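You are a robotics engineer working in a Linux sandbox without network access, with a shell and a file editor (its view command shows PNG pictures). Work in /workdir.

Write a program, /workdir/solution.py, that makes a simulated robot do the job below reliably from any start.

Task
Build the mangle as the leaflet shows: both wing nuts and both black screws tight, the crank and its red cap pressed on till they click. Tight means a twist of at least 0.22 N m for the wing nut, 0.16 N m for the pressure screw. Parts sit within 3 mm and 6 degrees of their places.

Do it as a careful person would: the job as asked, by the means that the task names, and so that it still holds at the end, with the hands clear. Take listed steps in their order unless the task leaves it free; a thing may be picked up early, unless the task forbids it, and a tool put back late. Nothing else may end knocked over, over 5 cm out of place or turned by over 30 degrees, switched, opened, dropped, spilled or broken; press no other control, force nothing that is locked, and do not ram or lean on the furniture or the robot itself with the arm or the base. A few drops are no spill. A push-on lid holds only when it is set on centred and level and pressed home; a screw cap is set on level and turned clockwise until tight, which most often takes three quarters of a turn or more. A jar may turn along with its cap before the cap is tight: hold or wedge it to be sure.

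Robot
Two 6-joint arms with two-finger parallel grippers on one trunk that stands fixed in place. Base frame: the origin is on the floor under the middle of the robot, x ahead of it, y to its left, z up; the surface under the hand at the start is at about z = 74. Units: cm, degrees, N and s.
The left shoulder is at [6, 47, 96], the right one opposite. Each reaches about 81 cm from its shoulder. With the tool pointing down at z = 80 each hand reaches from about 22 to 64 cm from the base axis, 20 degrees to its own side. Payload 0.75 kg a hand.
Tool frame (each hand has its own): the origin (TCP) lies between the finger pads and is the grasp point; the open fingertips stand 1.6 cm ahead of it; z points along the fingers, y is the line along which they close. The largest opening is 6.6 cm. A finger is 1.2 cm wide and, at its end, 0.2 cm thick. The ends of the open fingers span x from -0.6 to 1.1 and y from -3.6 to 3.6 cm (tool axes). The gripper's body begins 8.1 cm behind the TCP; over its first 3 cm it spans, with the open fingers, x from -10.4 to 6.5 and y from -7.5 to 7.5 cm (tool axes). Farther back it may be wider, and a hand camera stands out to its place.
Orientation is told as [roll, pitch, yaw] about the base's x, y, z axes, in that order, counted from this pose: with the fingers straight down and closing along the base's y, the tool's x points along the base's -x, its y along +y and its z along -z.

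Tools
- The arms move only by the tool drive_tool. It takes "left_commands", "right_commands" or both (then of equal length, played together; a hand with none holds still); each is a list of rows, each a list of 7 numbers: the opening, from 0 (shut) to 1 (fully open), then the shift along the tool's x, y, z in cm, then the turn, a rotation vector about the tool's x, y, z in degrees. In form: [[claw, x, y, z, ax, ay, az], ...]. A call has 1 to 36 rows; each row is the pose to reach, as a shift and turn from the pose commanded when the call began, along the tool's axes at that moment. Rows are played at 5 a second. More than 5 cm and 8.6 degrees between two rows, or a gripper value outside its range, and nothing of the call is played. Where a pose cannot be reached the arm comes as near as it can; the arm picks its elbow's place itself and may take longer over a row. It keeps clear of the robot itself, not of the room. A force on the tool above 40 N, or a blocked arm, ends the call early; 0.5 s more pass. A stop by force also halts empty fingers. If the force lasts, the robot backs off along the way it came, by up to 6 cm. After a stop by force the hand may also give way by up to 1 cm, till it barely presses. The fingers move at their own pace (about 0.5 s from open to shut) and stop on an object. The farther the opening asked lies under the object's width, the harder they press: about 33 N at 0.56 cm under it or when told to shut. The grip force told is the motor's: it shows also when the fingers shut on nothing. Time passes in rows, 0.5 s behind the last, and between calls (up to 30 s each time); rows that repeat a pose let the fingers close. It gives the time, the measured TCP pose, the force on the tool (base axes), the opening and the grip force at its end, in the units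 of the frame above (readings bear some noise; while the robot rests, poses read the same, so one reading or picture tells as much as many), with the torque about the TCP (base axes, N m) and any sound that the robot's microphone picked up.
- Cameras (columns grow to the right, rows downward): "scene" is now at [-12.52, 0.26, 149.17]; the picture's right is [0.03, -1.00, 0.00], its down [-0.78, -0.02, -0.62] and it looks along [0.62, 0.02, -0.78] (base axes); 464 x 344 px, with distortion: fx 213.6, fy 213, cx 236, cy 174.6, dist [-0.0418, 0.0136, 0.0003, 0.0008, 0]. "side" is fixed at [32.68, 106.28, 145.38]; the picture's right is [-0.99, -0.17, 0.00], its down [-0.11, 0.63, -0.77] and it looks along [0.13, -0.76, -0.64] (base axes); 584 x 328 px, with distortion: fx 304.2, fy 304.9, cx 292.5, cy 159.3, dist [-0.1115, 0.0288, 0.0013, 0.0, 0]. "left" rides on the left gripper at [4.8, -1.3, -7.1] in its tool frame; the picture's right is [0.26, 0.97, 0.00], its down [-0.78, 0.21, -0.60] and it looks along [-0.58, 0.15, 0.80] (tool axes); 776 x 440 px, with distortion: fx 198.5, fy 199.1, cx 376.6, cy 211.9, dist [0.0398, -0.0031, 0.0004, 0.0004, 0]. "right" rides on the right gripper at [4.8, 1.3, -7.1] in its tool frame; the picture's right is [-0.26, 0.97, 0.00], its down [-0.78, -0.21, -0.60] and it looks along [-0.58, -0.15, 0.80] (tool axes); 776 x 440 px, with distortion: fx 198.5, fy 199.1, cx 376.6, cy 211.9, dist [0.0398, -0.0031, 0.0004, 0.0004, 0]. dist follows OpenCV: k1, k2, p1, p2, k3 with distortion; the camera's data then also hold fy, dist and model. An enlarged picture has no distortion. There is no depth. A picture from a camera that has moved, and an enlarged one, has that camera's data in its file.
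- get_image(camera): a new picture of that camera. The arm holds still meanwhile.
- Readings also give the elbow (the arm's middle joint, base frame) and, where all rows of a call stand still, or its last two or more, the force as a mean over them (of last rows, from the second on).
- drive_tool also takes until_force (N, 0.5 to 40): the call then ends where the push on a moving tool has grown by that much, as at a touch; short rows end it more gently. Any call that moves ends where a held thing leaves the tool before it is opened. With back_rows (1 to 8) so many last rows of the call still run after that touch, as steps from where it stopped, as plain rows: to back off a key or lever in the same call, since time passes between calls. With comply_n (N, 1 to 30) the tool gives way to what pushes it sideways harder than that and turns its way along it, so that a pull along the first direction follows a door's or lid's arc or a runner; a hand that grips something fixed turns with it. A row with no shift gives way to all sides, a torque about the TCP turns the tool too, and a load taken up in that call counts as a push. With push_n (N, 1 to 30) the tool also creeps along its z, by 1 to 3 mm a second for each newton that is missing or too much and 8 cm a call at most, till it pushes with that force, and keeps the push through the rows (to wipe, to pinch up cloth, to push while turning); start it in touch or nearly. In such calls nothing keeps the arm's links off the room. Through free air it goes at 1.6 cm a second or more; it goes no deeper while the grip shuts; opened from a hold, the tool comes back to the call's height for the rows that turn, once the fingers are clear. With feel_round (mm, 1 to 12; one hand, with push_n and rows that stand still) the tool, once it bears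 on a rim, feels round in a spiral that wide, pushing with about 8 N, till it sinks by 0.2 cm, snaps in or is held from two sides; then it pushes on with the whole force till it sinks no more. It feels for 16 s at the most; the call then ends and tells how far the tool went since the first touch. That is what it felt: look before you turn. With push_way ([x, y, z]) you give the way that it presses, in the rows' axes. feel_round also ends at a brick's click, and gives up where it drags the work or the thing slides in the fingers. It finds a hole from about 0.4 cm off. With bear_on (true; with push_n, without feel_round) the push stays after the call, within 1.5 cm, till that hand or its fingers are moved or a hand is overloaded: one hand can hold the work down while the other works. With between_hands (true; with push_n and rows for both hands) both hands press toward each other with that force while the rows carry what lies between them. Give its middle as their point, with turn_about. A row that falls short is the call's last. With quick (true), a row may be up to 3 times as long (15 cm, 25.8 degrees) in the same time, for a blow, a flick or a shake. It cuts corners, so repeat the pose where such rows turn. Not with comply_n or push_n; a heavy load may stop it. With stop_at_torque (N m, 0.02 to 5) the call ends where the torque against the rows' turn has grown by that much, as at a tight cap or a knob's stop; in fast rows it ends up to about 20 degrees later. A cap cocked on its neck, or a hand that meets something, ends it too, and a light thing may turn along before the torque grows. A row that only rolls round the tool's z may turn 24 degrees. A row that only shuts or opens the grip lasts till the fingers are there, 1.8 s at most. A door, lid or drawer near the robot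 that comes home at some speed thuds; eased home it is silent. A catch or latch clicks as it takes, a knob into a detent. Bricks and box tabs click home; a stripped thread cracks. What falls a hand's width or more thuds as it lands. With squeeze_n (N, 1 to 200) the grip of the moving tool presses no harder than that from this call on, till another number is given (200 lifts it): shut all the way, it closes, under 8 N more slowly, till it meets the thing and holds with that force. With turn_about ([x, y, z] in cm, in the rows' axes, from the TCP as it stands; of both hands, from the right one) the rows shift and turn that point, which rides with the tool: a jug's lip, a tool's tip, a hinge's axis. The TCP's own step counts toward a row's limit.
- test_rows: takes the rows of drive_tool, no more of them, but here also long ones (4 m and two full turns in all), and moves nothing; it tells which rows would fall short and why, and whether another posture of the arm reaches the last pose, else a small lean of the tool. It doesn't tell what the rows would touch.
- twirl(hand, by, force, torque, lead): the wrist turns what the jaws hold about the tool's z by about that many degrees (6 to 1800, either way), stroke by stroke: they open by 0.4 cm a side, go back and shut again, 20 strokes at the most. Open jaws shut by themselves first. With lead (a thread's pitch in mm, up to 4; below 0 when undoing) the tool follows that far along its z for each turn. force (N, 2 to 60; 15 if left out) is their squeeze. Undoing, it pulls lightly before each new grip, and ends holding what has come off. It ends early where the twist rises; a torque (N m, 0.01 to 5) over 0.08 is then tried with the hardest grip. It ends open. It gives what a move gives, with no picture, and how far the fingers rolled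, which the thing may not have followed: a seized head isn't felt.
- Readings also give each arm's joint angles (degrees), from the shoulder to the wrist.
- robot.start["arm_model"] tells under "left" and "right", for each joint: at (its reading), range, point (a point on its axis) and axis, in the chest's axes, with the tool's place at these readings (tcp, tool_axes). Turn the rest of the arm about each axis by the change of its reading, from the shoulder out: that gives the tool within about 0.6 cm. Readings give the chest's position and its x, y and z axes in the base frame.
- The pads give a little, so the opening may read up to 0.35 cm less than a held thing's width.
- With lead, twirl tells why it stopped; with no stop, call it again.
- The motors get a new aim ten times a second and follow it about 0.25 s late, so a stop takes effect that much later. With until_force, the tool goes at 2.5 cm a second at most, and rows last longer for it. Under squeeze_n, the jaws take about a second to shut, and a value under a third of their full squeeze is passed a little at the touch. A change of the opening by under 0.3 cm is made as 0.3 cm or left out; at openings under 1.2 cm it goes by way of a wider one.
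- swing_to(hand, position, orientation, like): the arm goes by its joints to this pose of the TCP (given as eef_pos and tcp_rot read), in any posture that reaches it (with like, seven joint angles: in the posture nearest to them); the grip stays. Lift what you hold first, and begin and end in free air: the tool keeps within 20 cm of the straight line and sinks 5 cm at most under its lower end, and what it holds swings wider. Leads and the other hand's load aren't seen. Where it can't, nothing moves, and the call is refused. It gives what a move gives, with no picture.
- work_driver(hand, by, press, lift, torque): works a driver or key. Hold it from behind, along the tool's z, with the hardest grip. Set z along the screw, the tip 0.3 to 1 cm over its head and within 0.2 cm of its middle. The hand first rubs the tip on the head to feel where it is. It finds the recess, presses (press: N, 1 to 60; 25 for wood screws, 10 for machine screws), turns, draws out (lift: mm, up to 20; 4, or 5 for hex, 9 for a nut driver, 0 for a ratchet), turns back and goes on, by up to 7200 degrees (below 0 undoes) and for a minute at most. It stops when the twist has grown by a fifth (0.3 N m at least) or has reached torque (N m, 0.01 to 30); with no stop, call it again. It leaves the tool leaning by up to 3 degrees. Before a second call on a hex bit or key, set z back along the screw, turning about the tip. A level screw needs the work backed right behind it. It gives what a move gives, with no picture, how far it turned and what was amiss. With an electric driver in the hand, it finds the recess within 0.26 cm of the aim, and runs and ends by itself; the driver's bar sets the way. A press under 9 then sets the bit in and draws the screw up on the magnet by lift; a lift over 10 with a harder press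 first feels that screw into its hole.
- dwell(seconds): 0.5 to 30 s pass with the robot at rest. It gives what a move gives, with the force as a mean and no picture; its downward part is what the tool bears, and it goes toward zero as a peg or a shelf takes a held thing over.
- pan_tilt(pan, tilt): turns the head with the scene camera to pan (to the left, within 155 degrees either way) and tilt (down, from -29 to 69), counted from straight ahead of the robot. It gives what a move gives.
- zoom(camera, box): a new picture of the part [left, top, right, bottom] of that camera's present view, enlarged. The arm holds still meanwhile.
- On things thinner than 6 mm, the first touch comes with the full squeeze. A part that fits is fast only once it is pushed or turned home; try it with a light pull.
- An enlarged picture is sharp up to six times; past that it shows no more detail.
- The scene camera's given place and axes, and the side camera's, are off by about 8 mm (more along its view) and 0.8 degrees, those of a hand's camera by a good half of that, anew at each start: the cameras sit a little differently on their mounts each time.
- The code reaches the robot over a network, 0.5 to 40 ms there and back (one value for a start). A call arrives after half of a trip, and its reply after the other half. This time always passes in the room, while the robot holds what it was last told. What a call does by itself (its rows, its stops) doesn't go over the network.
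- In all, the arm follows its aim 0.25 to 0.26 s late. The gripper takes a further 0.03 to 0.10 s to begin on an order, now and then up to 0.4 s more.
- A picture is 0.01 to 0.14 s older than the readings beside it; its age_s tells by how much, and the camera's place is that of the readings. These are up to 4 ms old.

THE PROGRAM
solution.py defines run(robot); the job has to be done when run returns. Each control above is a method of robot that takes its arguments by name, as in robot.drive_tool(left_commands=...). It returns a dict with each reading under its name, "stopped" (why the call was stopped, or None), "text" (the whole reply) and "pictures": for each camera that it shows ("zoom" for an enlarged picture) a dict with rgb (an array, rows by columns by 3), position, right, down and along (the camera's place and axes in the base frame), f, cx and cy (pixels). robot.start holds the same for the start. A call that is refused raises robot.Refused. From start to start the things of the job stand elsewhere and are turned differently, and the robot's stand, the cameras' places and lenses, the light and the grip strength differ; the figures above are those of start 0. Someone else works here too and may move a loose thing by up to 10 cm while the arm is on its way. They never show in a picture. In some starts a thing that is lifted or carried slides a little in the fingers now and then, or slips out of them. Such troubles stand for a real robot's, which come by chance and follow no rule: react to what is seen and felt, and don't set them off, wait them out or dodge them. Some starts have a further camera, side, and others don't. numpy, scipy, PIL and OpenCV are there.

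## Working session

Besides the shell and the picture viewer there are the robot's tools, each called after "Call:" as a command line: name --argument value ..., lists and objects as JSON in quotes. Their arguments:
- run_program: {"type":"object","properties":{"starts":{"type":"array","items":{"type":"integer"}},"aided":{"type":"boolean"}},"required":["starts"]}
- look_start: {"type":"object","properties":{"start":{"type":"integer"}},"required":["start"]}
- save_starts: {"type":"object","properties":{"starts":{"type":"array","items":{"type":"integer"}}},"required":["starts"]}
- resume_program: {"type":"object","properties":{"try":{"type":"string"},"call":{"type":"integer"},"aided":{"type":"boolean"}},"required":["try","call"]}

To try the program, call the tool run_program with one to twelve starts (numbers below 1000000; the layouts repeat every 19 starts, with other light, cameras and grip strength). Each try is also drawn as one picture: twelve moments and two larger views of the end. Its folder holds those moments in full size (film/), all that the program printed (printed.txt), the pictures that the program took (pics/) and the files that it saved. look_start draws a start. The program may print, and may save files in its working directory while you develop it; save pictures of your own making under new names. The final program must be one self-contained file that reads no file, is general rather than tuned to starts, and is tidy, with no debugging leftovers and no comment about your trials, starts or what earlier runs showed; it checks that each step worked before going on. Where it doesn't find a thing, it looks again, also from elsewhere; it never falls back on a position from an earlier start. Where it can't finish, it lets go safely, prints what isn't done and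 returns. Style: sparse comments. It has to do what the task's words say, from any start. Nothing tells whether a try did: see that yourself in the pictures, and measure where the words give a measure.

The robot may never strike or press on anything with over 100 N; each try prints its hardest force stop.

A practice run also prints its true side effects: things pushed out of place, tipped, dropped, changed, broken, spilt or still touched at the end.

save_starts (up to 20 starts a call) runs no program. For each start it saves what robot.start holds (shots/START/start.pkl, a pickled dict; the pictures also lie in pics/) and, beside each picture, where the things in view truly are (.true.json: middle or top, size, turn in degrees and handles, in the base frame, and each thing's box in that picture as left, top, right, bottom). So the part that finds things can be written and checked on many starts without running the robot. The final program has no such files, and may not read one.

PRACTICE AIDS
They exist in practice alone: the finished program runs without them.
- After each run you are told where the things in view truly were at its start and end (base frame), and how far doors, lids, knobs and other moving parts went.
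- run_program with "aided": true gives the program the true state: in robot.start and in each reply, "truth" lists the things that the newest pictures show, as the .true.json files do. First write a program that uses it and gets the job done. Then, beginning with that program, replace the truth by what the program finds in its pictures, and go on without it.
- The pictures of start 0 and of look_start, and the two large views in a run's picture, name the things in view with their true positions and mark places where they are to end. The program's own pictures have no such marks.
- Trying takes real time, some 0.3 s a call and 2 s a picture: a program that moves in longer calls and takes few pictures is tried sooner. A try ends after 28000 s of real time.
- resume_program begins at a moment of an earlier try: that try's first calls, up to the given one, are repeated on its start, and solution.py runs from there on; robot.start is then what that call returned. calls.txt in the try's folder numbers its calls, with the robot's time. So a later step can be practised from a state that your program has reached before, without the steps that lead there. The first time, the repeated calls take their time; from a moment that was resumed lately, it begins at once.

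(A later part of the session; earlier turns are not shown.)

View /workdir/runs/003_start0/pics/002_left.png

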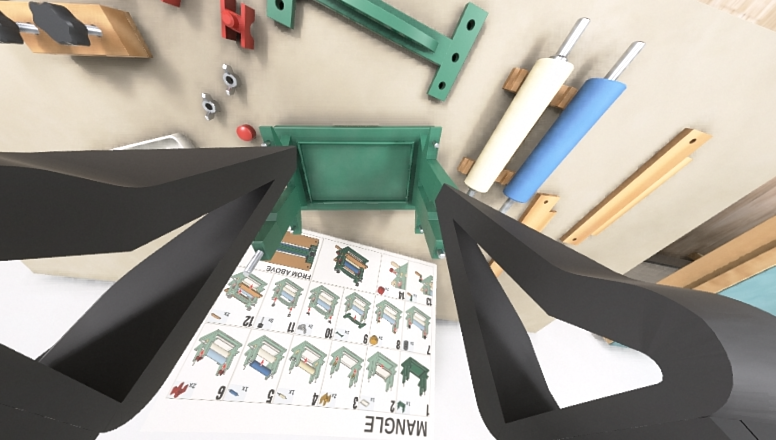

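```bash
cd /workdir; ls runs/003_start0/pics; cat runs/003_start0/calls.txt; python3 - <<'E'
import pickle,json,numpy as np
for i in range(19):
    d={}
    for c in ['scene','right','left','side']:
        for t in json.load(open(f'/workdir/shots/{i}/pics/000_{c}.true.json'))['things']:
            d[(t['name'],tuple(t['centre']))]=t
    print(i,len(d),' | '.join(f"{t['name'][:2]}{t['name'].split()[-1][:2]} {t['centre'][0]:.0f},{t['centre'][1]:.0f},{t['yaw']:.0f}" for t in d.values()), [t['foot_top_z'][0] for t in d.values()][0])
E
```

```text
000_left.json
000_left.png
000_right.json
000_right.png
000_scene.json
000_scene.png
000_side.json
000_side.png
002_left.json
002_left.png
003_zoom.json
003_zoom.png
1 2.9 s drive_tool
2 3.0 s get_image
3 3.0 s zoom
0 16 mafr 55,18,-76 | drpa 64,-14,-63 | drro 45,38,-92 | prro 44,46,-92 | toba 36,17,-96 | brbe 32,0,-85 | slbe 40,1,-98 | cosp 40,-12,-96 | spbu 35,-12,-92 | febo 63,56,6 | brbe 32,-6,-104 | slbe 39,-6,-114 | cosp 37,-17,-90 | spbu 44,-24,-64 | febo 48,68,-2 | winu 46,-0,-2 74.0
1 16 mafr 51,21,-93 | drpa 66,-12,-124 | drro 46,40,-84 | prro 44,48,-84 | toba 34,17,-85 | brbe 34,1,-85 | slbe 41,-0,-86 | cosp 52,-10,-121 | spbu 36,-12,-83 | febo 50,58,0 | brbe 30,-7,-91 | slbe 40,-4,-90 | cosp 36,-18,-85 | spbu 35,-6,-84 | febo 46,69,-20 | winu 47,1,-27 74.0
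2 16 mafr 54,20,-95 | drpa 58,-17,-108 | drro 51,40,-87 | prro 50,47,-87 | toba 35,22,-94 | brbe 33,2,-70 | slbe 40,4,-73 | cosp 46,-9,-117 | spbu 36,-10,-107 | febo 50,57,3 | brbe 34,-4,-116 | slbe 40,-4,-87 | cosp 30,-17,-74 | spbu 31,-12,-112 | febo 54,67,-12 | winu 49,2,-22 74.0
3 16 mafr 47,16,-86 | drpa 54,-18,-91 | drro 45,35,-90 | prro 44,43,-90 | toba 29,19,-90 | brbe 28,-1,-116 | slbe 35,-4,-97 | cosp 34,-17,-64 | spbu 24,-18,-75 | febo 48,51,-2 | brbe 28,-8,-85 | slbe 36,-10,-72 | cosp 29,-16,-67 | spbu 30,-27,-63 | febo 52,65,-18 | winu 40,1,-9 74.0
4 16 mafr 54,22,-94 | drpa 64,-15,-90 | drro 53,40,-95 | prro 52,48,-95 | toba 37,20,-84 | brbe 32,2,-102 | slbe 38,4,-82 | cosp 45,-8,-87 | spbu 34,-8,-63 | febo 47,56,-3 | brbe 33,-3,-77 | slbe 40,-1,-90 | cosp 40,-14,-98 | spbu 36,-13,-68 | febo 48,67,11 | winu 49,0,-18 74.0
5 16 mafr 57,8,-93 | drpa 61,-27,-94 | drro 52,30,-95 | prro 51,38,-95 | toba 33,11,-91 | brbe 31,-8,-102 | slbe 37,-8,-83 | cosp 34,-21,-115 | spbu 30,-19,-101 | febo 50,47,-2 | brbe 43,-2,-108 | slbe 32,-15,-97 | cosp 38,-14,-109 | spbu 33,-30,-71 | febo 52,57,1 | winu 37,-4,14 74.0
6 16 mafr 57,20,-103 | drpa 64,-14,-102 | drro 54,40,-83 | prro 51,47,-83 | toba 37,19,-100 | brbe 30,-1,-89 | slbe 52,-4,-87 | cosp 40,-6,-69 | spbu 36,-11,-91 | febo 50,56,0 | brbe 33,-6,-83 | slbe 39,1,-95 | cosp 37,-20,-91 | spbu 36,-16,-124 | febo 58,65,5 | winu 47,2,7 74.0
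7 16 mafr 56,11,-84 | drpa 60,-26,-69 | drro 49,30,-87 | prro 47,38,-87 | toba 37,10,-98 | brbe 31,-8,-77 | slbe 37,-6,-81 | cosp 41,-16,-124 | spbu 35,-22,-85 | febo 43,46,2 | brbe 32,-13,-98 | slbe 49,-5,-92 | cosp 31,-23,-106 | spbu 32,-30,-78 | febo 54,59,-18 | winu 41,-11,-10 74.0
8 16 mafr 52,25,-101 | drpa 60,-7,-116 | drro 41,45,-91 | prro 40,52,-91 | toba 31,25,-100 | brbe 29,6,-105 | slbe 36,5,-93 | cosp 36,-4,-93 | spbu 30,-6,-72 | febo 48,61,3 | brbe 29,-0,-96 | slbe 36,1,-86 | cosp 46,-17,-97 | spbu 30,-13,-75 | febo 45,70,1 | winu 43,8,13 74.0
9 16 mafr 58,31,-84 | drpa 63,-3,-89 | drro 49,50,-85 | prro 47,57,-85 | toba 39,30,-80 | brbe 30,12,-88 | slbe 36,13,-76 | cosp 38,-3,-107 | spbu 30,1,-66 | febo 47,66,-1 | brbe 34,8,-85 | slbe 41,5,-97 | cosp 51,-2,-110 | spbu 32,-9,-77 | febo 50,79,29 | winu 52,10,11 74.0
10 16 mafr 53,18,-82 | drpa 57,-15,-92 | drro 43,39,-103 | prro 43,47,-103 | toba 36,17,-90 | brbe 32,-0,-86 | slbe 38,2,-84 | cosp 36,-13,-91 | spbu 36,-9,-89 | febo 47,57,-3 | brbe 33,-4,-90 | slbe 41,-4,-111 | cosp 39,-17,-75 | spbu 32,-19,-122 | febo 60,68,8 | winu 47,0,34 74.0
11 16 mafr 46,33,-88 | drpa 55,1,-103 | drro 48,52,-92 | prro 46,59,-92 | toba 29,35,-97 | brbe 29,16,-84 | slbe 36,15,-85 | cosp 47,16,-77 | spbu 27,4,-79 | febo 34,70,1 | brbe 27,11,-101 | slbe 40,5,-74 | cosp 35,10,-86 | spbu 26,-2,-97 | febo 50,83,-25 | winu 41,16,8 74.0
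12 16 mafr 56,9,-101 | drpa 67,-20,-103 | drro 48,29,-79 | prro 45,36,-79 | toba 37,7,-99 | brbe 31,-9,-94 | slbe 38,-10,-97 | cosp 51,-12,-92 | spbu 32,-22,-57 | febo 52,47,-2 | brbe 32,-16,-75 | slbe 41,-15,-72 | cosp 40,-24,-75 | spbu 34,-29,-72 | febo 55,57,-8 | winu 45,-10,1 74.0
13 16 mafr 55,22,-95 | drpa 64,-11,-104 | drro 48,41,-85 | prro 46,48,-85 | toba 34,19,-86 | brbe 45,-10,-103 | slbe 38,2,-74 | cosp 39,-8,-82 | spbu 30,-12,-76 | febo 50,57,-1 | brbe 32,-4,-105 | slbe 39,-3,-92 | cosp 52,-8,-56 | spbu 36,-15,-93 | febo 48,68,-17 | winu 60,5,5 74.0
14 16 mafr 53,32,-89 | drpa 60,-4,-95 | drro 48,50,-91 | prro 47,58,-91 | toba 33,34,-88 | brbe 36,18,-85 | slbe 48,15,-91 | cosp 41,2,-96 | spbu 36,-2,-100 | febo 45,67,-1 | brbe 30,9,-70 | slbe 47,1,-106 | cosp 37,-6,-76 | spbu 29,-8,-92 | febo 57,78,-8 | winu 46,11,10 74.0
15 16 mafr 56,30,-97 | drpa 57,-8,-82 | drro 52,49,-91 | prro 51,56,-91 | toba 35,32,-100 | brbe 32,13,-89 | slbe 40,15,-93 | cosp 39,0,-88 | spbu 33,2,-116 | febo 60,66,7 | brbe 32,7,-69 | slbe 39,10,-86 | cosp 44,1,-67 | spbu 34,-3,-116 | febo 59,80,2 | winu 56,7,5 74.0
16 16 mafr 58,21,-101 | drpa 62,-10,-90 | drro 46,40,-95 | prro 46,48,-95 | toba 34,20,-87 | brbe 34,3,-68 | slbe 40,2,-91 | cosp 53,-6,-87 | spbu 35,-11,-87 | febo 50,57,1 | brbe 32,-5,-72 | slbe 39,-6,-93 | cosp 42,-20,-63 | spbu 35,-20,-91 | febo 53,68,4 | winu 48,2,-17 74.0
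17 16 mafr 48,35,-90 | drpa 65,4,-91 | drro 48,54,-77 | prro 45,61,-77 | toba 30,33,-88 | brbe 30,15,-84 | slbe 36,17,-85 | cosp 28,4,-65 | spbu 40,7,-113 | febo 44,72,1 | brbe 27,9,-84 | slbe 47,4,-75 | cosp 33,-1,-86 | spbu 39,-0,-104 | febo 41,80,-1 | winu 43,17,1 74.0
18 16 mafr 54,20,-102 | drpa 61,-17,-115 | drro 50,41,-89 | prro 49,48,-89 | toba 33,17,-87 | brbe 31,2,-88 | slbe 39,-0,-83 | cosp 40,-13,-75 | spbu 34,-11,-92 | febo 53,57,3 | brbe 32,-5,-93 | slbe 40,-5,-87 | cosp 34,-16,-57 | spbu 35,-20,-106 | febo 47,66,-3 | winu 47,1,-4 74.0
```

```bash
cd /workdir; cat > solution.py <<'E'
import numpy as np, cv2
from PIL import Image
def run(robot):
    rows=[[1,-1.0*i,0.3*i,-0.3*i,0,0,0] for i in range(1,13)]
    r=robot.drive_tool(left_commands=rows)
    rows=[[1,-0.8*i,0.0*i,-0.2*i,0,0,0] for i in range(1,13)]
    r=robot.drive_tool(left_commands=rows)
    r=robot.get_image(camera='left')
    for y in range(150,400,66):
        for x in range(120,480,120):
            r=robot.zoom(camera='left',box=[x,y,x+130,y+74])
E
```

```text
(no output)
```

Call:
run_program --starts '[0]'

```text
start 0: the program ran to its end; ended at 5 s after 15 calls; force stops 0; side effects: none; picture: runs/004_start0/film.png
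truly, at the start (base frame, cm): mangle frame middle [55.0, 18.3, 83.8], turned -76.0 degrees; drip pan middle [63.8, -14.0, 75.0], turned -63.0 degrees; drive roller middle [44.7, 38.4, 76.8], turned -92.0 degrees; pressure roller middle [43.5, 46.1, 76.8], turned -92.0 degrees; top bar middle [35.6, 16.8, 75.3], turned -96.0 degrees; brass bearing middle [32.2, 0.1, 75.1], turned -85.0 degrees; sliding bearing middle [40.4, 1.4, 75.7], turned -98.0 degrees; coil spring middle [39.9, -11.9, 75.4], turned -96.0 degrees; spring button middle [34.6, -12.5, 74.7], turned -92.0 degrees; feed board middle [62.6, 56.1, 74.5], turned 6.0 degrees; brass bearing middle [31.9, -5.5, 75.1], turned -104.0 degrees; sliding bearing middle [38.6, -5.5, 75.7], turned -114.0 degrees; coil spring middle [36.9, -17.0, 75.4], turned -90.0 degrees; spring button middle [44.0, -24.0, 74.7], turned -64.0 degrees; feed board middle [48.4, 67.7, 74.5], turned -2.0 degrees; wing nut middle [46.4, -0.5, 75.0], turned -2.0 degrees
truly, at the end (base frame, cm): mangle frame middle [55.0, 18.3, 83.8], turned -76.0 degrees; drip pan middle [63.8, -14.0, 75.0], turned -63.0 degrees; drive roller middle [44.7, 38.4, 76.8], turned -92.0 degrees; pressure roller middle [43.5, 46.1, 76.8], turned -92.0 degrees; top bar middle [35.6, 16.8, 75.3], turned -96.0 degrees; brass bearing middle [32.2, 0.1, 75.1], turned -85.0 degrees; sliding bearing middle [40.4, 1.4, 75.7], turned -98.0 degrees; coil spring middle [39.9, -11.9, 75.4], turned -96.0 degrees; spring button middle [34.6, -12.5, 74.7], turned -92.0 degrees; feed board middle [62.6, 56.1, 74.5], turned 6.0 degrees; brass bearing middle [31.9, -5.5, 75.1], turned -104.0 degrees; sliding bearing middle [38.6, -5.5, 75.7], turned -114.0 degrees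; coil spring middle [36.9, -17.0, 75.4], turned -90.0 degrees; spring button middle [44.0, -24.0, 74.7], turned -64.0 degrees; feed board middle [48.4, 67.7, 74.5], turned -2.0 degrees; wing nut middle [46.4, -0.5, 75.0], turned -2.0 degrees
```

```bash
cd /workdir; mkdir -p dev; cat > dev/mosaic.py <<'E'
import json,glob,sys,numpy as np,cv2
fs=sorted(glob.glob('runs/004_start0/pics/*zoom.json'))
ds=[json.load(open(f)) for f in fs]
print([(d['f'],d['cx'],d['cy']) for d in ds])
F=1190
W,H=2400,1800
out=np.zeros((H,W,3),np.uint8)
for f,d in zip(fs,ds):
    im=cv2.imread(f[:-4]+'png')
    s=F/d['f']
    M=np.array([[s,0,-d['cx']*s+1560],[0,s,-d['cy']*s+400]])
    w=cv2.warpAffine(im,M,(W,H)); m=cv2.warpAffine(np.ones(im.shape[:2],np.uint8),M,(W,H),flags=cv2.INTER_NEAREST)
    m=cv2.erode(m,np.ones((5,5)))
    out[m>0]=w[m>0]
out=out[::-1,::-1]
cv2.imwrite('pics/mos.png',out)
cv2.imwrite('pics/mos_s.png',cv2.resize(out,None,fx=.4,fy=.4,interpolation=cv2.INTER_AREA))
E
python3 dev/mosaic.py
```

```text
[(1211.8, 1512.1, 370.1), (1193.5, 811.6, 369.8), (1193.5, 101.4, 369.8), (1211.8, 1511.2, -22.9), (1197.3, 812.9, -24.1), (1197.3, 100.5, -24.1), (1202.6, 1496.1, -400.2), (1210.5, 815.7, -416.7), (1203.8, 100.2, -413.8), (1218.4, 1499.1, -782.2), (1223.5, 815.6, -804.7), (1217.3, 100.3, -801.0)]
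```

View /workdir/pics/mos_s.png

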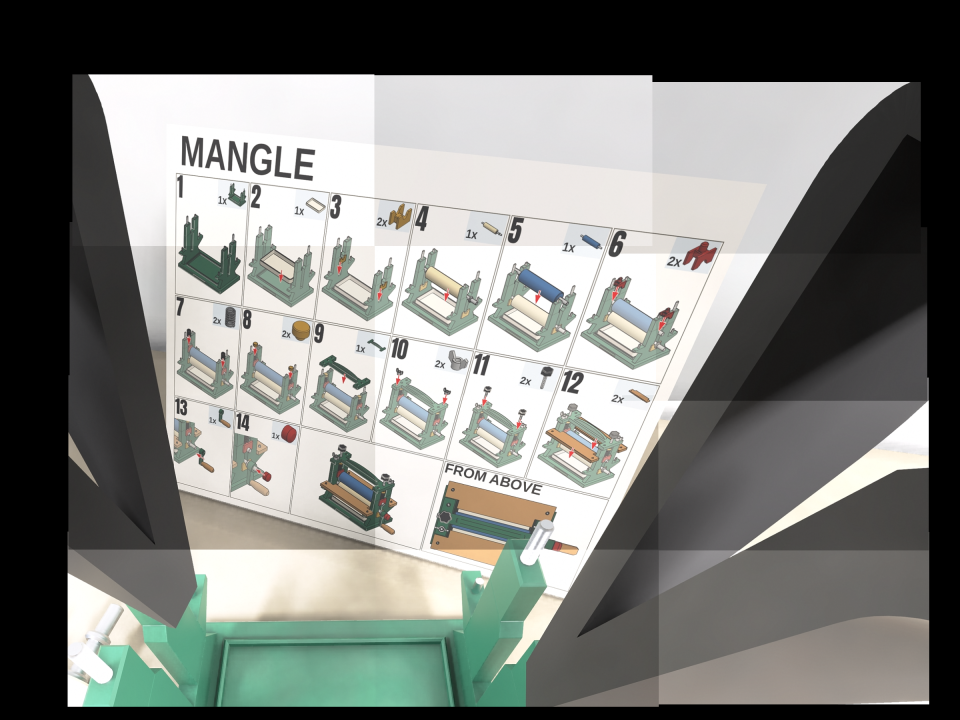

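```bash
cd /workdir; python3 - <<'E'
import cv2,numpy as np
im=cv2.imread('pics/mos.png')
src=np.float32([[176,173],[724,242],[608,498],[174,395]])*2.5
W=2400;h=620
dst=np.float32([[0,0],[W,0],[W,2*h],[0,2*h]])
o=cv2.warpPerspective(im,cv2.getPerspectiveTransform(src,dst),(W,3*h),flags=cv2.INTER_CUBIC)
cv2.imwrite('pics/l1.png',np.vstack([o[:h,:1200],o[:h,1200:]]))
cv2.imwrite('pics/l2.png',np.vstack([o[h:2*h,:1200],o[h:2*h,1200:]]))
cv2.imwrite('pics/l3.png',np.vstack([o[2*h:,:1600],np.hstack([o[2*h:,1600:],o[2*h:,1600:]*0])]))
E
```

```text
(no output)
```

View /workdir/pics/l1.png

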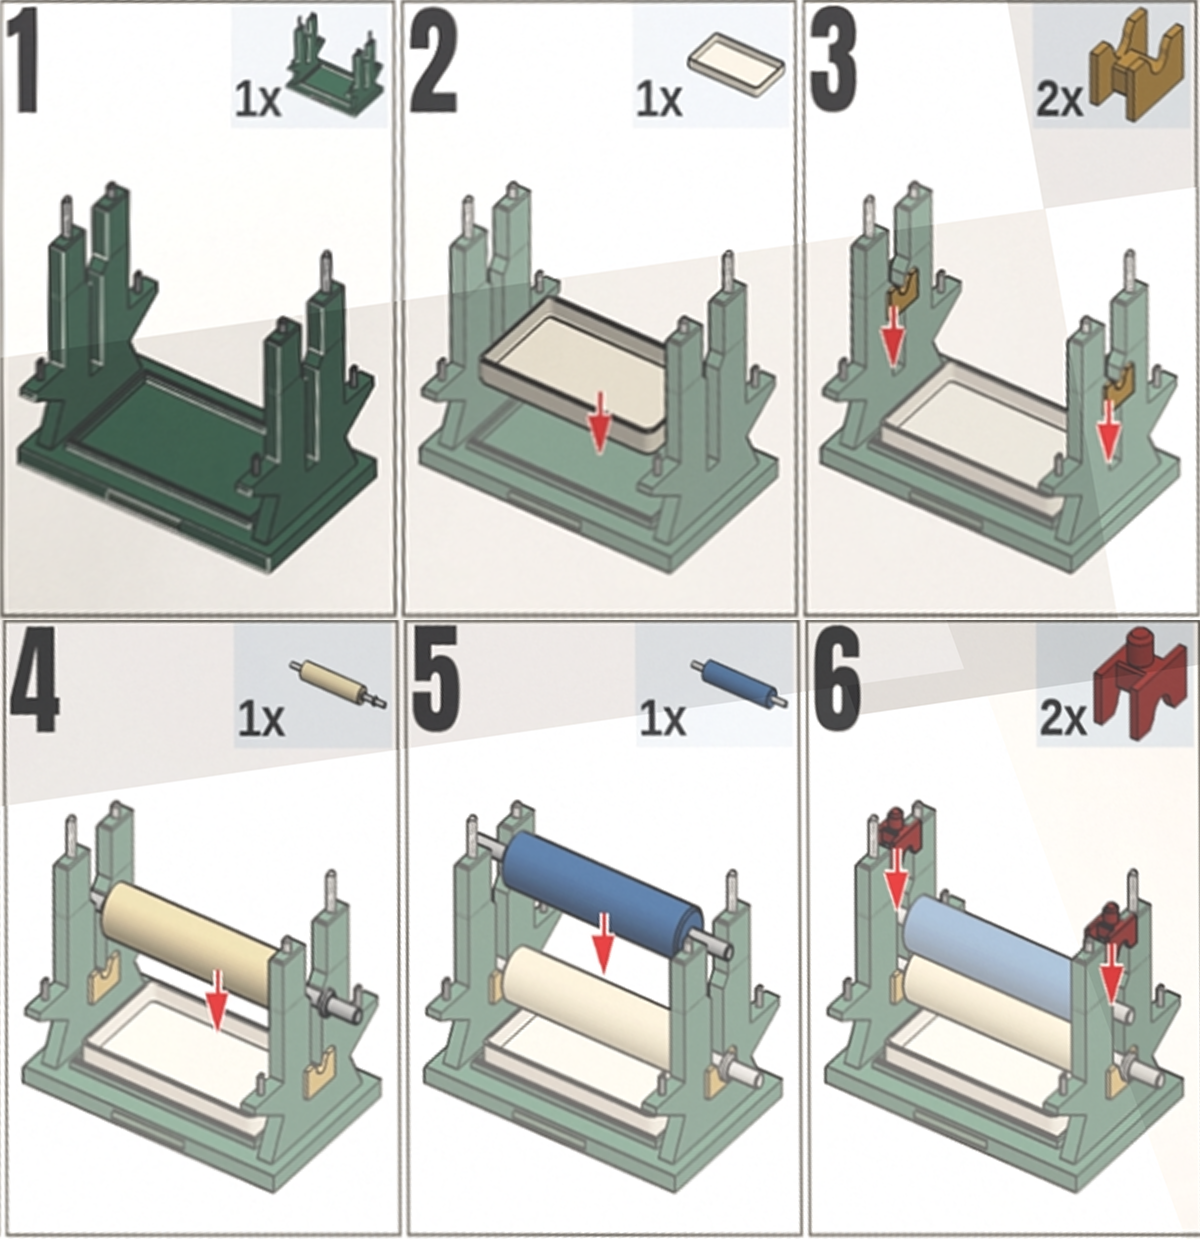

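View /workdir/pics/l2.png

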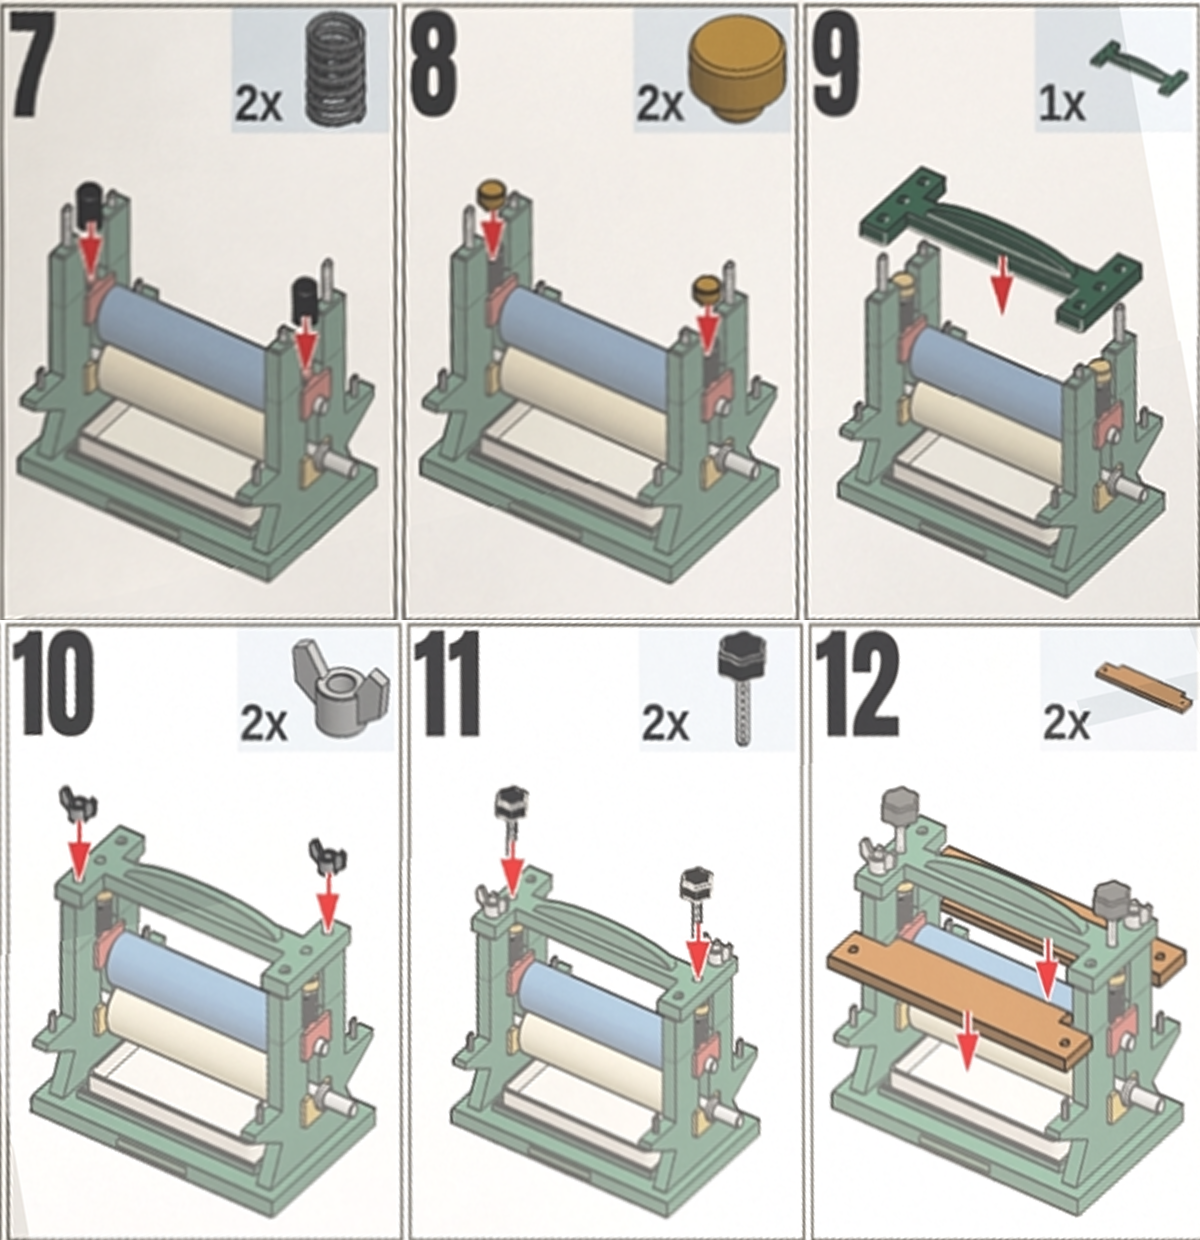

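View /workdir/pics/l3.png

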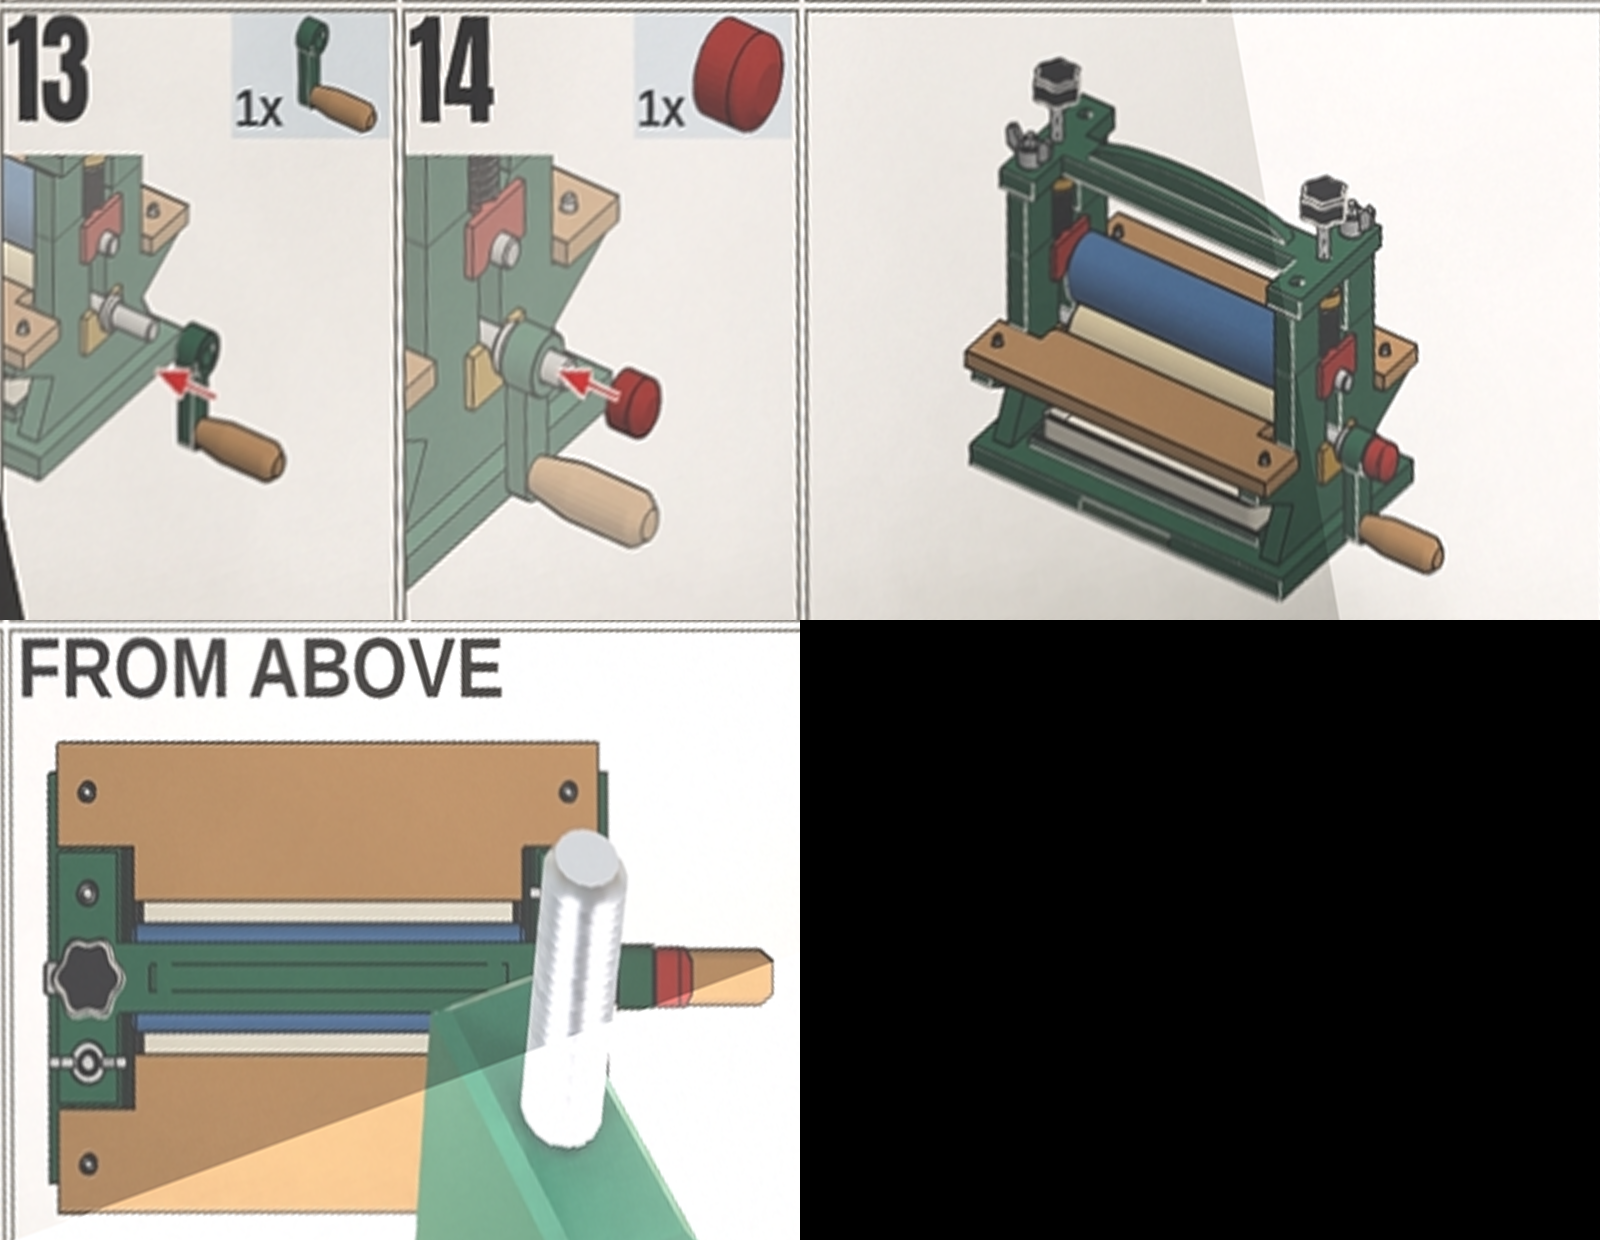

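```bash
cd /workdir
cat > solution.py <<'E'
import numpy as np, os, sys, time
from scipy.spatial.transform import Rotation as Ro
def run(robot):
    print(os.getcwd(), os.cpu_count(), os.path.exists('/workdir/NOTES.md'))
    def show(r,tag=''):
        print(tag,r['time'],r['left_eef_pos'],r['left_tcp_rot'],r['left_ft_force'],r['left_joint angles'],list(r.get('pictures',{})))
    t=time.time()
    show(robot.start)
    for ax in range(3):
        for sg in (1,-1):
            for i in range(6):
                d=[0,0,0]; d[ax]=0.1*sg
                r=robot.drive_tool(left_commands=[[1]+d+[0,0,0]])
                show(r,f'{ax}{sg:+d}')
    print(time.time()-t)
    print(r.keys())
    r=robot.dwell(seconds=2); show(r)
    t=time.time()
    r=robot.zoom(camera='scene',box=[150,70,250,150])
    r=robot.zoom(camera='scene',box=[225,70,325,150])
    r=robot.zoom(camera='side',box=[280,0,420,100])
    print(time.time()-t)
E
```

```text
(no output)
```

Call:
run_program --starts '[0]'

```text
start 0: the program ran to its end; ended at 28 s after 40 calls; force stops 0; side effects: none; picture: runs/005_start0/film.png
truly, at the start (base frame, cm): mangle frame middle [55.0, 18.3, 83.8], turned -76.0 degrees; drip pan middle [63.8, -14.0, 75.0], turned -63.0 degrees; drive roller middle [44.7, 38.4, 76.8], turned -92.0 degrees; pressure roller middle [43.5, 46.1, 76.8], turned -92.0 degrees; top bar middle [35.6, 16.8, 75.3], turned -96.0 degrees; brass bearing middle [32.2, 0.1, 75.1], turned -85.0 degrees; sliding bearing middle [40.4, 1.4, 75.7], turned -98.0 degrees; coil spring middle [39.9, -11.9, 75.4], turned -96.0 degrees; spring button middle [34.6, -12.5, 74.7], turned -92.0 degrees; feed board middle [62.6, 56.1, 74.5], turned 6.0 degrees; brass bearing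 middle [31.9, -5.5, 75.1], turned -104.0 degrees; sliding bearing middle [38.6, -5.5, 75.7], turned -114.0 degrees; coil spring middle [36.9, -17.0, 75.4], turned -90.0 degrees; spring button middle [44.0, -24.0, 74.7], turned -64.0 degrees; feed board middle [48.4, 67.7, 74.5], turned -2.0 degrees; wing nut middle [46.4, -0.5, 75.0], turned -2.0 degrees
truly, at the end (base frame, cm): mangle frame middle [55.0, 18.3, 83.8], turned -76.0 degrees; drip pan middle [63.8, -14.0, 75.0], turned -63.0 degrees; drive roller middle [44.7, 38.4, 76.8], turned -92.0 degrees; pressure roller middle [43.5, 46.1, 76.8], turned -92.0 degrees; top bar middle [35.6, 16.8, 75.3], turned -96.0 degrees; brass bearing middle [32.2, 0.1, 75.1], turned -85.0 degrees; sliding bearing middle [40.4, 1.4, 75.7], turned -98.0 degrees; coil spring middle [39.9, -11.9, 75.4], turned -96.0 degrees; spring button middle [34.6, -12.5, 74.7], turned -92.0 degrees; feed board middle [62.6, 56.1, 74.5], turned 6.0 degrees; brass bearing middle [31.9, -5.5, 75.1], turned -104.0 degrees; sliding bearing middle [38.6, -5.5, 75.7], turned -114.0 degrees; coil spring middle [36.9, -17.0, 75.4], turned -90.0 degrees; spring button middle [44.0, -24.0, 74.7], turned -64.0 degrees; feed board middle [48.4, 67.7, 74.5], turned -2.0 degrees; wing nut middle [46.4, -0.5, 75.0], turned -2.0 degrees
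51.9, 17.0, 0.0, 78.2, -0.1, 86.5, 51.6] []
1-1 14.4 [32.98, 12.67, 100.23] [1.5, 1.1, -0.2] [-0.7, 0.5, -1.5] [51.9, 17.0, 0.0, 78.2, -0.1, 86.7, 51.6] []
1-1 15.1 [32.98, 12.66, 100.25] [1.5, 1.1, -0.2] [0.1, 0.5, -1.5] [51.9, 17.0, 0.0, 78.2, 0.0, 86.7, 51.6] []
1-1 15.8 [32.99, 12.65, 100.26] [1.5, 1.1, -0.2] [-0.7, 0.6, -0.9] [51.9, 17.0, 0.0, 78.2, 0.0, 86.7, 51.6] []
1-1 16.5 [33.06, 12.59, 100.4] [1.4, 1.0, -0.2] [-2.0, 1.8, -1.1] [51.9, 17.0, 0.0, 78.0, 0.0, 86.8, 51.6] []
1-1 17.2 [33.08, 12.53, 100.55] [1.2, 0.9, -0.2] [-1.9, 2.0, -0.8] [51.9, 17.0, 0.0, 77.7, 0.0, 86.9, 51.6] []
2+1 18.0 [33.11, 12.49, 100.55] [1.1, 0.8, -0.2] [-0.9, 1.6, -0.7] [51.9, 17.0, 0.0, 77.7, 0.0, 86.8, 51.6] []
2+1 18.7 [33.14, 12.47, 100.55] [1.0, 0.7, -0.2] [-0.4, 1.6, -1.2] [51.9, 17.0, 0.0, 77.6, 0.0, 86.7, 51.6] []
2+1 19.4 [33.18, 12.42, 100.55] [0.9, 0.6, -0.2] [-0.3, 0.7, -1.2] [51.9, 17.0, 0.0, 77.6, 0.0, 86.5, 51.6] []
2+1 20.1 [33.22, 12.36, 100.57] [0.8, 0.5, -0.2] [-0.9, 0.6, 1.2] [51.9, 17.0, 0.0, 77.6, 0.0, 86.3, 51.6] []
2+1 20.8 [33.24, 12.31, 100.54] [0.6, 0.4, -0.2] [0.7, -0.6, 0.5] [51.9, 17.0, 0.0, 77.6, 0.0, 86.1, 51.6] []
2+1 21.6 [33.28, 12.28, 100.48] [0.5, 0.3, -0.2] [0.5, 0.1, 1.4] [51.9, 17.0, 0.0, 77.7, 0.0, 85.9, 51.6] []
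2-1 22.3 [33.25, 12.3, 100.47] [0.6, 0.4, -0.2] [-0.3, -0.6, 1.0] [51.9, 17.0, 0.0, 77.8, 0.0, 85.9, 51.6] []
2-1 23.0 [33.22, 12.33, 100.44] [0.7, 0.5, -0.2] [-0.5, 0.3, -0.8] [51.9, 17.0, 0.0, 77.8, 0.0, 86.1, 51.6] []
2-1 23.7 [33.18, 12.38, 100.44] [0.9, 0.6, -0.2] [0.3, 1.1, 0.3] [51.9, 17.0, 0.0, 77.8, 0.0, 86.3, 51.6] []
2-1 24.4 [33.18, 12.38, 100.44] [0.9, 0.6, -0.2] [-0.6, 1.4, -1.4] [51.9, 17.0, 0.0, 77.8, 0.0, 86.3, 51.6] []
2-1 25.1 [33.07, 12.47, 100.47] [1.2, 0.8, -0.2] [-2.7, 1.4, -0.9] [51.9, 17.0, 0.0, 77.7, 0.0, 86.7, 51.6] []
2-1 25.9 [33.07, 12.49, 100.57] [1.2, 0.8, -0.2] [-1.1, 2.5, -1.4] [51.9, 17.0, 0.0, 77.5, 0.0, 86.9, 51.6] []
15.409862756729126
dict_keys(['stopped', 'text', 'time', 'left_eef_pos', 'left_tcp_rot', 'left_ft_force', 'left_moment', 'left_opening', 'left_finger_force', 'left_joint angles', 'left_elbow', 'right_eef_pos', 'right_tcp_rot', 'right_ft_force', 'right_moment', 'right_opening', 'right_finger_force', 'right_joint angles', 'right_elbow', "left joints allow a turn about the tool's z of", 'chest position', 'chest axes', 'head pan, tilt', 'pictures'])
 28.4 [33.08, 12.45, 100.61] [1.1, 0.8, -0.2] [-2.0, 2.6, -0.5] [51.9, 17.1, 0.0, 77.4, 0.0, 86.9, 51.6] []
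1.4277491569519043
```

```bash
cd /workdir; head -22 runs/005_start0/printed.txt | cut -c1-130; python3 - <<'E'
import cv2,glob,numpy as np
ims=[cv2.imread(f) for f in sorted(glob.glob('runs/005_start0/pics/*zoom.png'))]
ims=[cv2.resize(i,(int(i.shape[1]*348/i.shape[0]),348)) for i in ims]
cv2.imwrite('pics/a.png',np.hstack(ims))
E
```

```text
/workdir/runs/005_start0 2 True
 0.0 [33.12, 12.25, 100.65] [1.0, 0.8, -0.2] [-0.2, 0.8, -0.1] [52.0, 17.3, 0.0, 77.0, 0.0, 87.0, 51.7] ['scene', 'right', 'left',
0+1 0.8 [33.16, 12.25, 100.65] [1.0, 0.7, -0.2] [0.8, -0.9, 0.3] [52.0, 17.3, 0.0, 77.0, -0.1, 86.9, 51.7] []
0+1 1.5 [33.16, 12.24, 100.64] [1.0, 0.7, -0.2] [0.7, -1.7, 1.1] [52.0, 17.3, 0.0, 77.0, -0.1, 86.9, 51.7] []
0+1 2.2 [33.13, 12.24, 100.6] [1.0, 0.7, -0.2] [1.2, -1.5, 0.1] [52.1, 17.3, 0.0, 77.1, -0.1, 86.8, 51.8] []
0+1 2.9 [32.99, 12.21, 100.52] [1.1, 0.8, -0.2] [1.9, -2.4, 0.8] [52.2, 17.3, 0.0, 77.3, -0.1, 86.8, 52.0] []
0+1 3.6 [32.87, 12.21, 100.37] [1.2, 0.9, -0.2] [1.8, -2.6, 1.9] [52.4, 17.3, 0.0, 77.6, -0.1, 86.7, 52.1] []
0+1 4.3 [32.76, 12.16, 100.31] [1.3, 0.9, -0.2] [1.7, -2.8, 0.3] [52.5, 17.3, 0.0, 77.7, -0.1, 86.7, 52.2] []
0-1 5.0 [32.74, 12.17, 100.26] [1.4, 0.9, -0.2] [1.5, -2.9, 0.4] [52.5, 17.3, 0.0, 77.8, -0.1, 86.6, 52.2] []
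0-1 5.8 [32.73, 12.18, 100.27] [1.4, 0.9, -0.2] [0.4, -1.7, 0.6] [52.5, 17.3, 0.0, 77.8, -0.1, 86.6, 52.2] []
0-1 6.5 [32.71, 12.22, 100.28] [1.4, 1.0, -0.2] [-1.7, -0.5, -0.3] [52.5, 17.2, 0.0, 77.8, -0.1, 86.7, 52.2] []
0-1 7.2 [32.71, 12.22, 100.29] [1.4, 1.0, -0.2] [-0.5, 0.6, -0.9] [52.5, 17.2, 0.0, 77.8, -0.1, 86.8, 52.2] []
0-1 7.9 [32.77, 12.29, 100.32] [1.5, 1.0, -0.2] [-1.8, 1.9, -1.3] [52.4, 17.2, 0.0, 77.8, -0.1, 86.8, 52.1] []
0-1 8.6 [32.79, 12.28, 100.39] [1.4, 1.0, -0.2] [-1.7, 1.8, -0.9] [52.4, 17.2, 0.0, 77.6, -0.1, 86.9, 52.1] []
1+1 9.4 [32.86, 12.29, 100.41] [1.4, 1.0, -0.2] [-0.8, 0.2, -0.8] [52.3, 17.2, 0.0, 77.6, -0.1, 86.9, 52.0] []
1+1 10.1 [32.97, 12.38, 100.42] [1.4, 1.0, -0.2] [-0.3, -0.6, -0.2] [52.1, 17.2, 0.0, 77.6, -0.1, 86.9, 51.9] []
1+1 10.8 [33.04, 12.35, 100.42] [1.2, 0.9, -0.2] [1.9, -1.2, 0.6] [52.1, 17.2, 0.0, 77.5, -0.1, 86.8, 51.8] []
1+1 11.5 [33.09, 12.37, 100.39] [1.2, 0.8, -0.2] [2.3, -2.0, 1.5] [52.0, 17.2, 0.0, 77.6, -0.1, 86.7, 51.7] []
1+1 12.2 [33.06, 12.44, 100.35] [1.3, 0.9, -0.2] [3.2, -3.3, -0.1] [51.9, 17.2, 0.0, 77.8, -0.1, 86.6, 51.7] []
1+1 12.9 [33.05, 12.59, 100.22] [1.4, 1.0, -0.2] [1.1, -3.1, 0.6] [51.9, 17.0, 0.0, 78.2, -0.1, 86.5, 51.6] []
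1-1 13.7 [33.04, 12.6, 100.23] [1.4, 1.0, -0.2] [0.5, -1.4, -0.2] [51.9, 17.0, 0.0, 78.2, -0.1, 86.5, 51.6] []
1-1 14.4 [32.98, 12.67, 100.23] [1.5, 1.1, -0.2] [-0.7, 0.5, -1.5] [51.9, 17.0, 0.0, 78.2, -0.1, 86.7, 51.6] []
```

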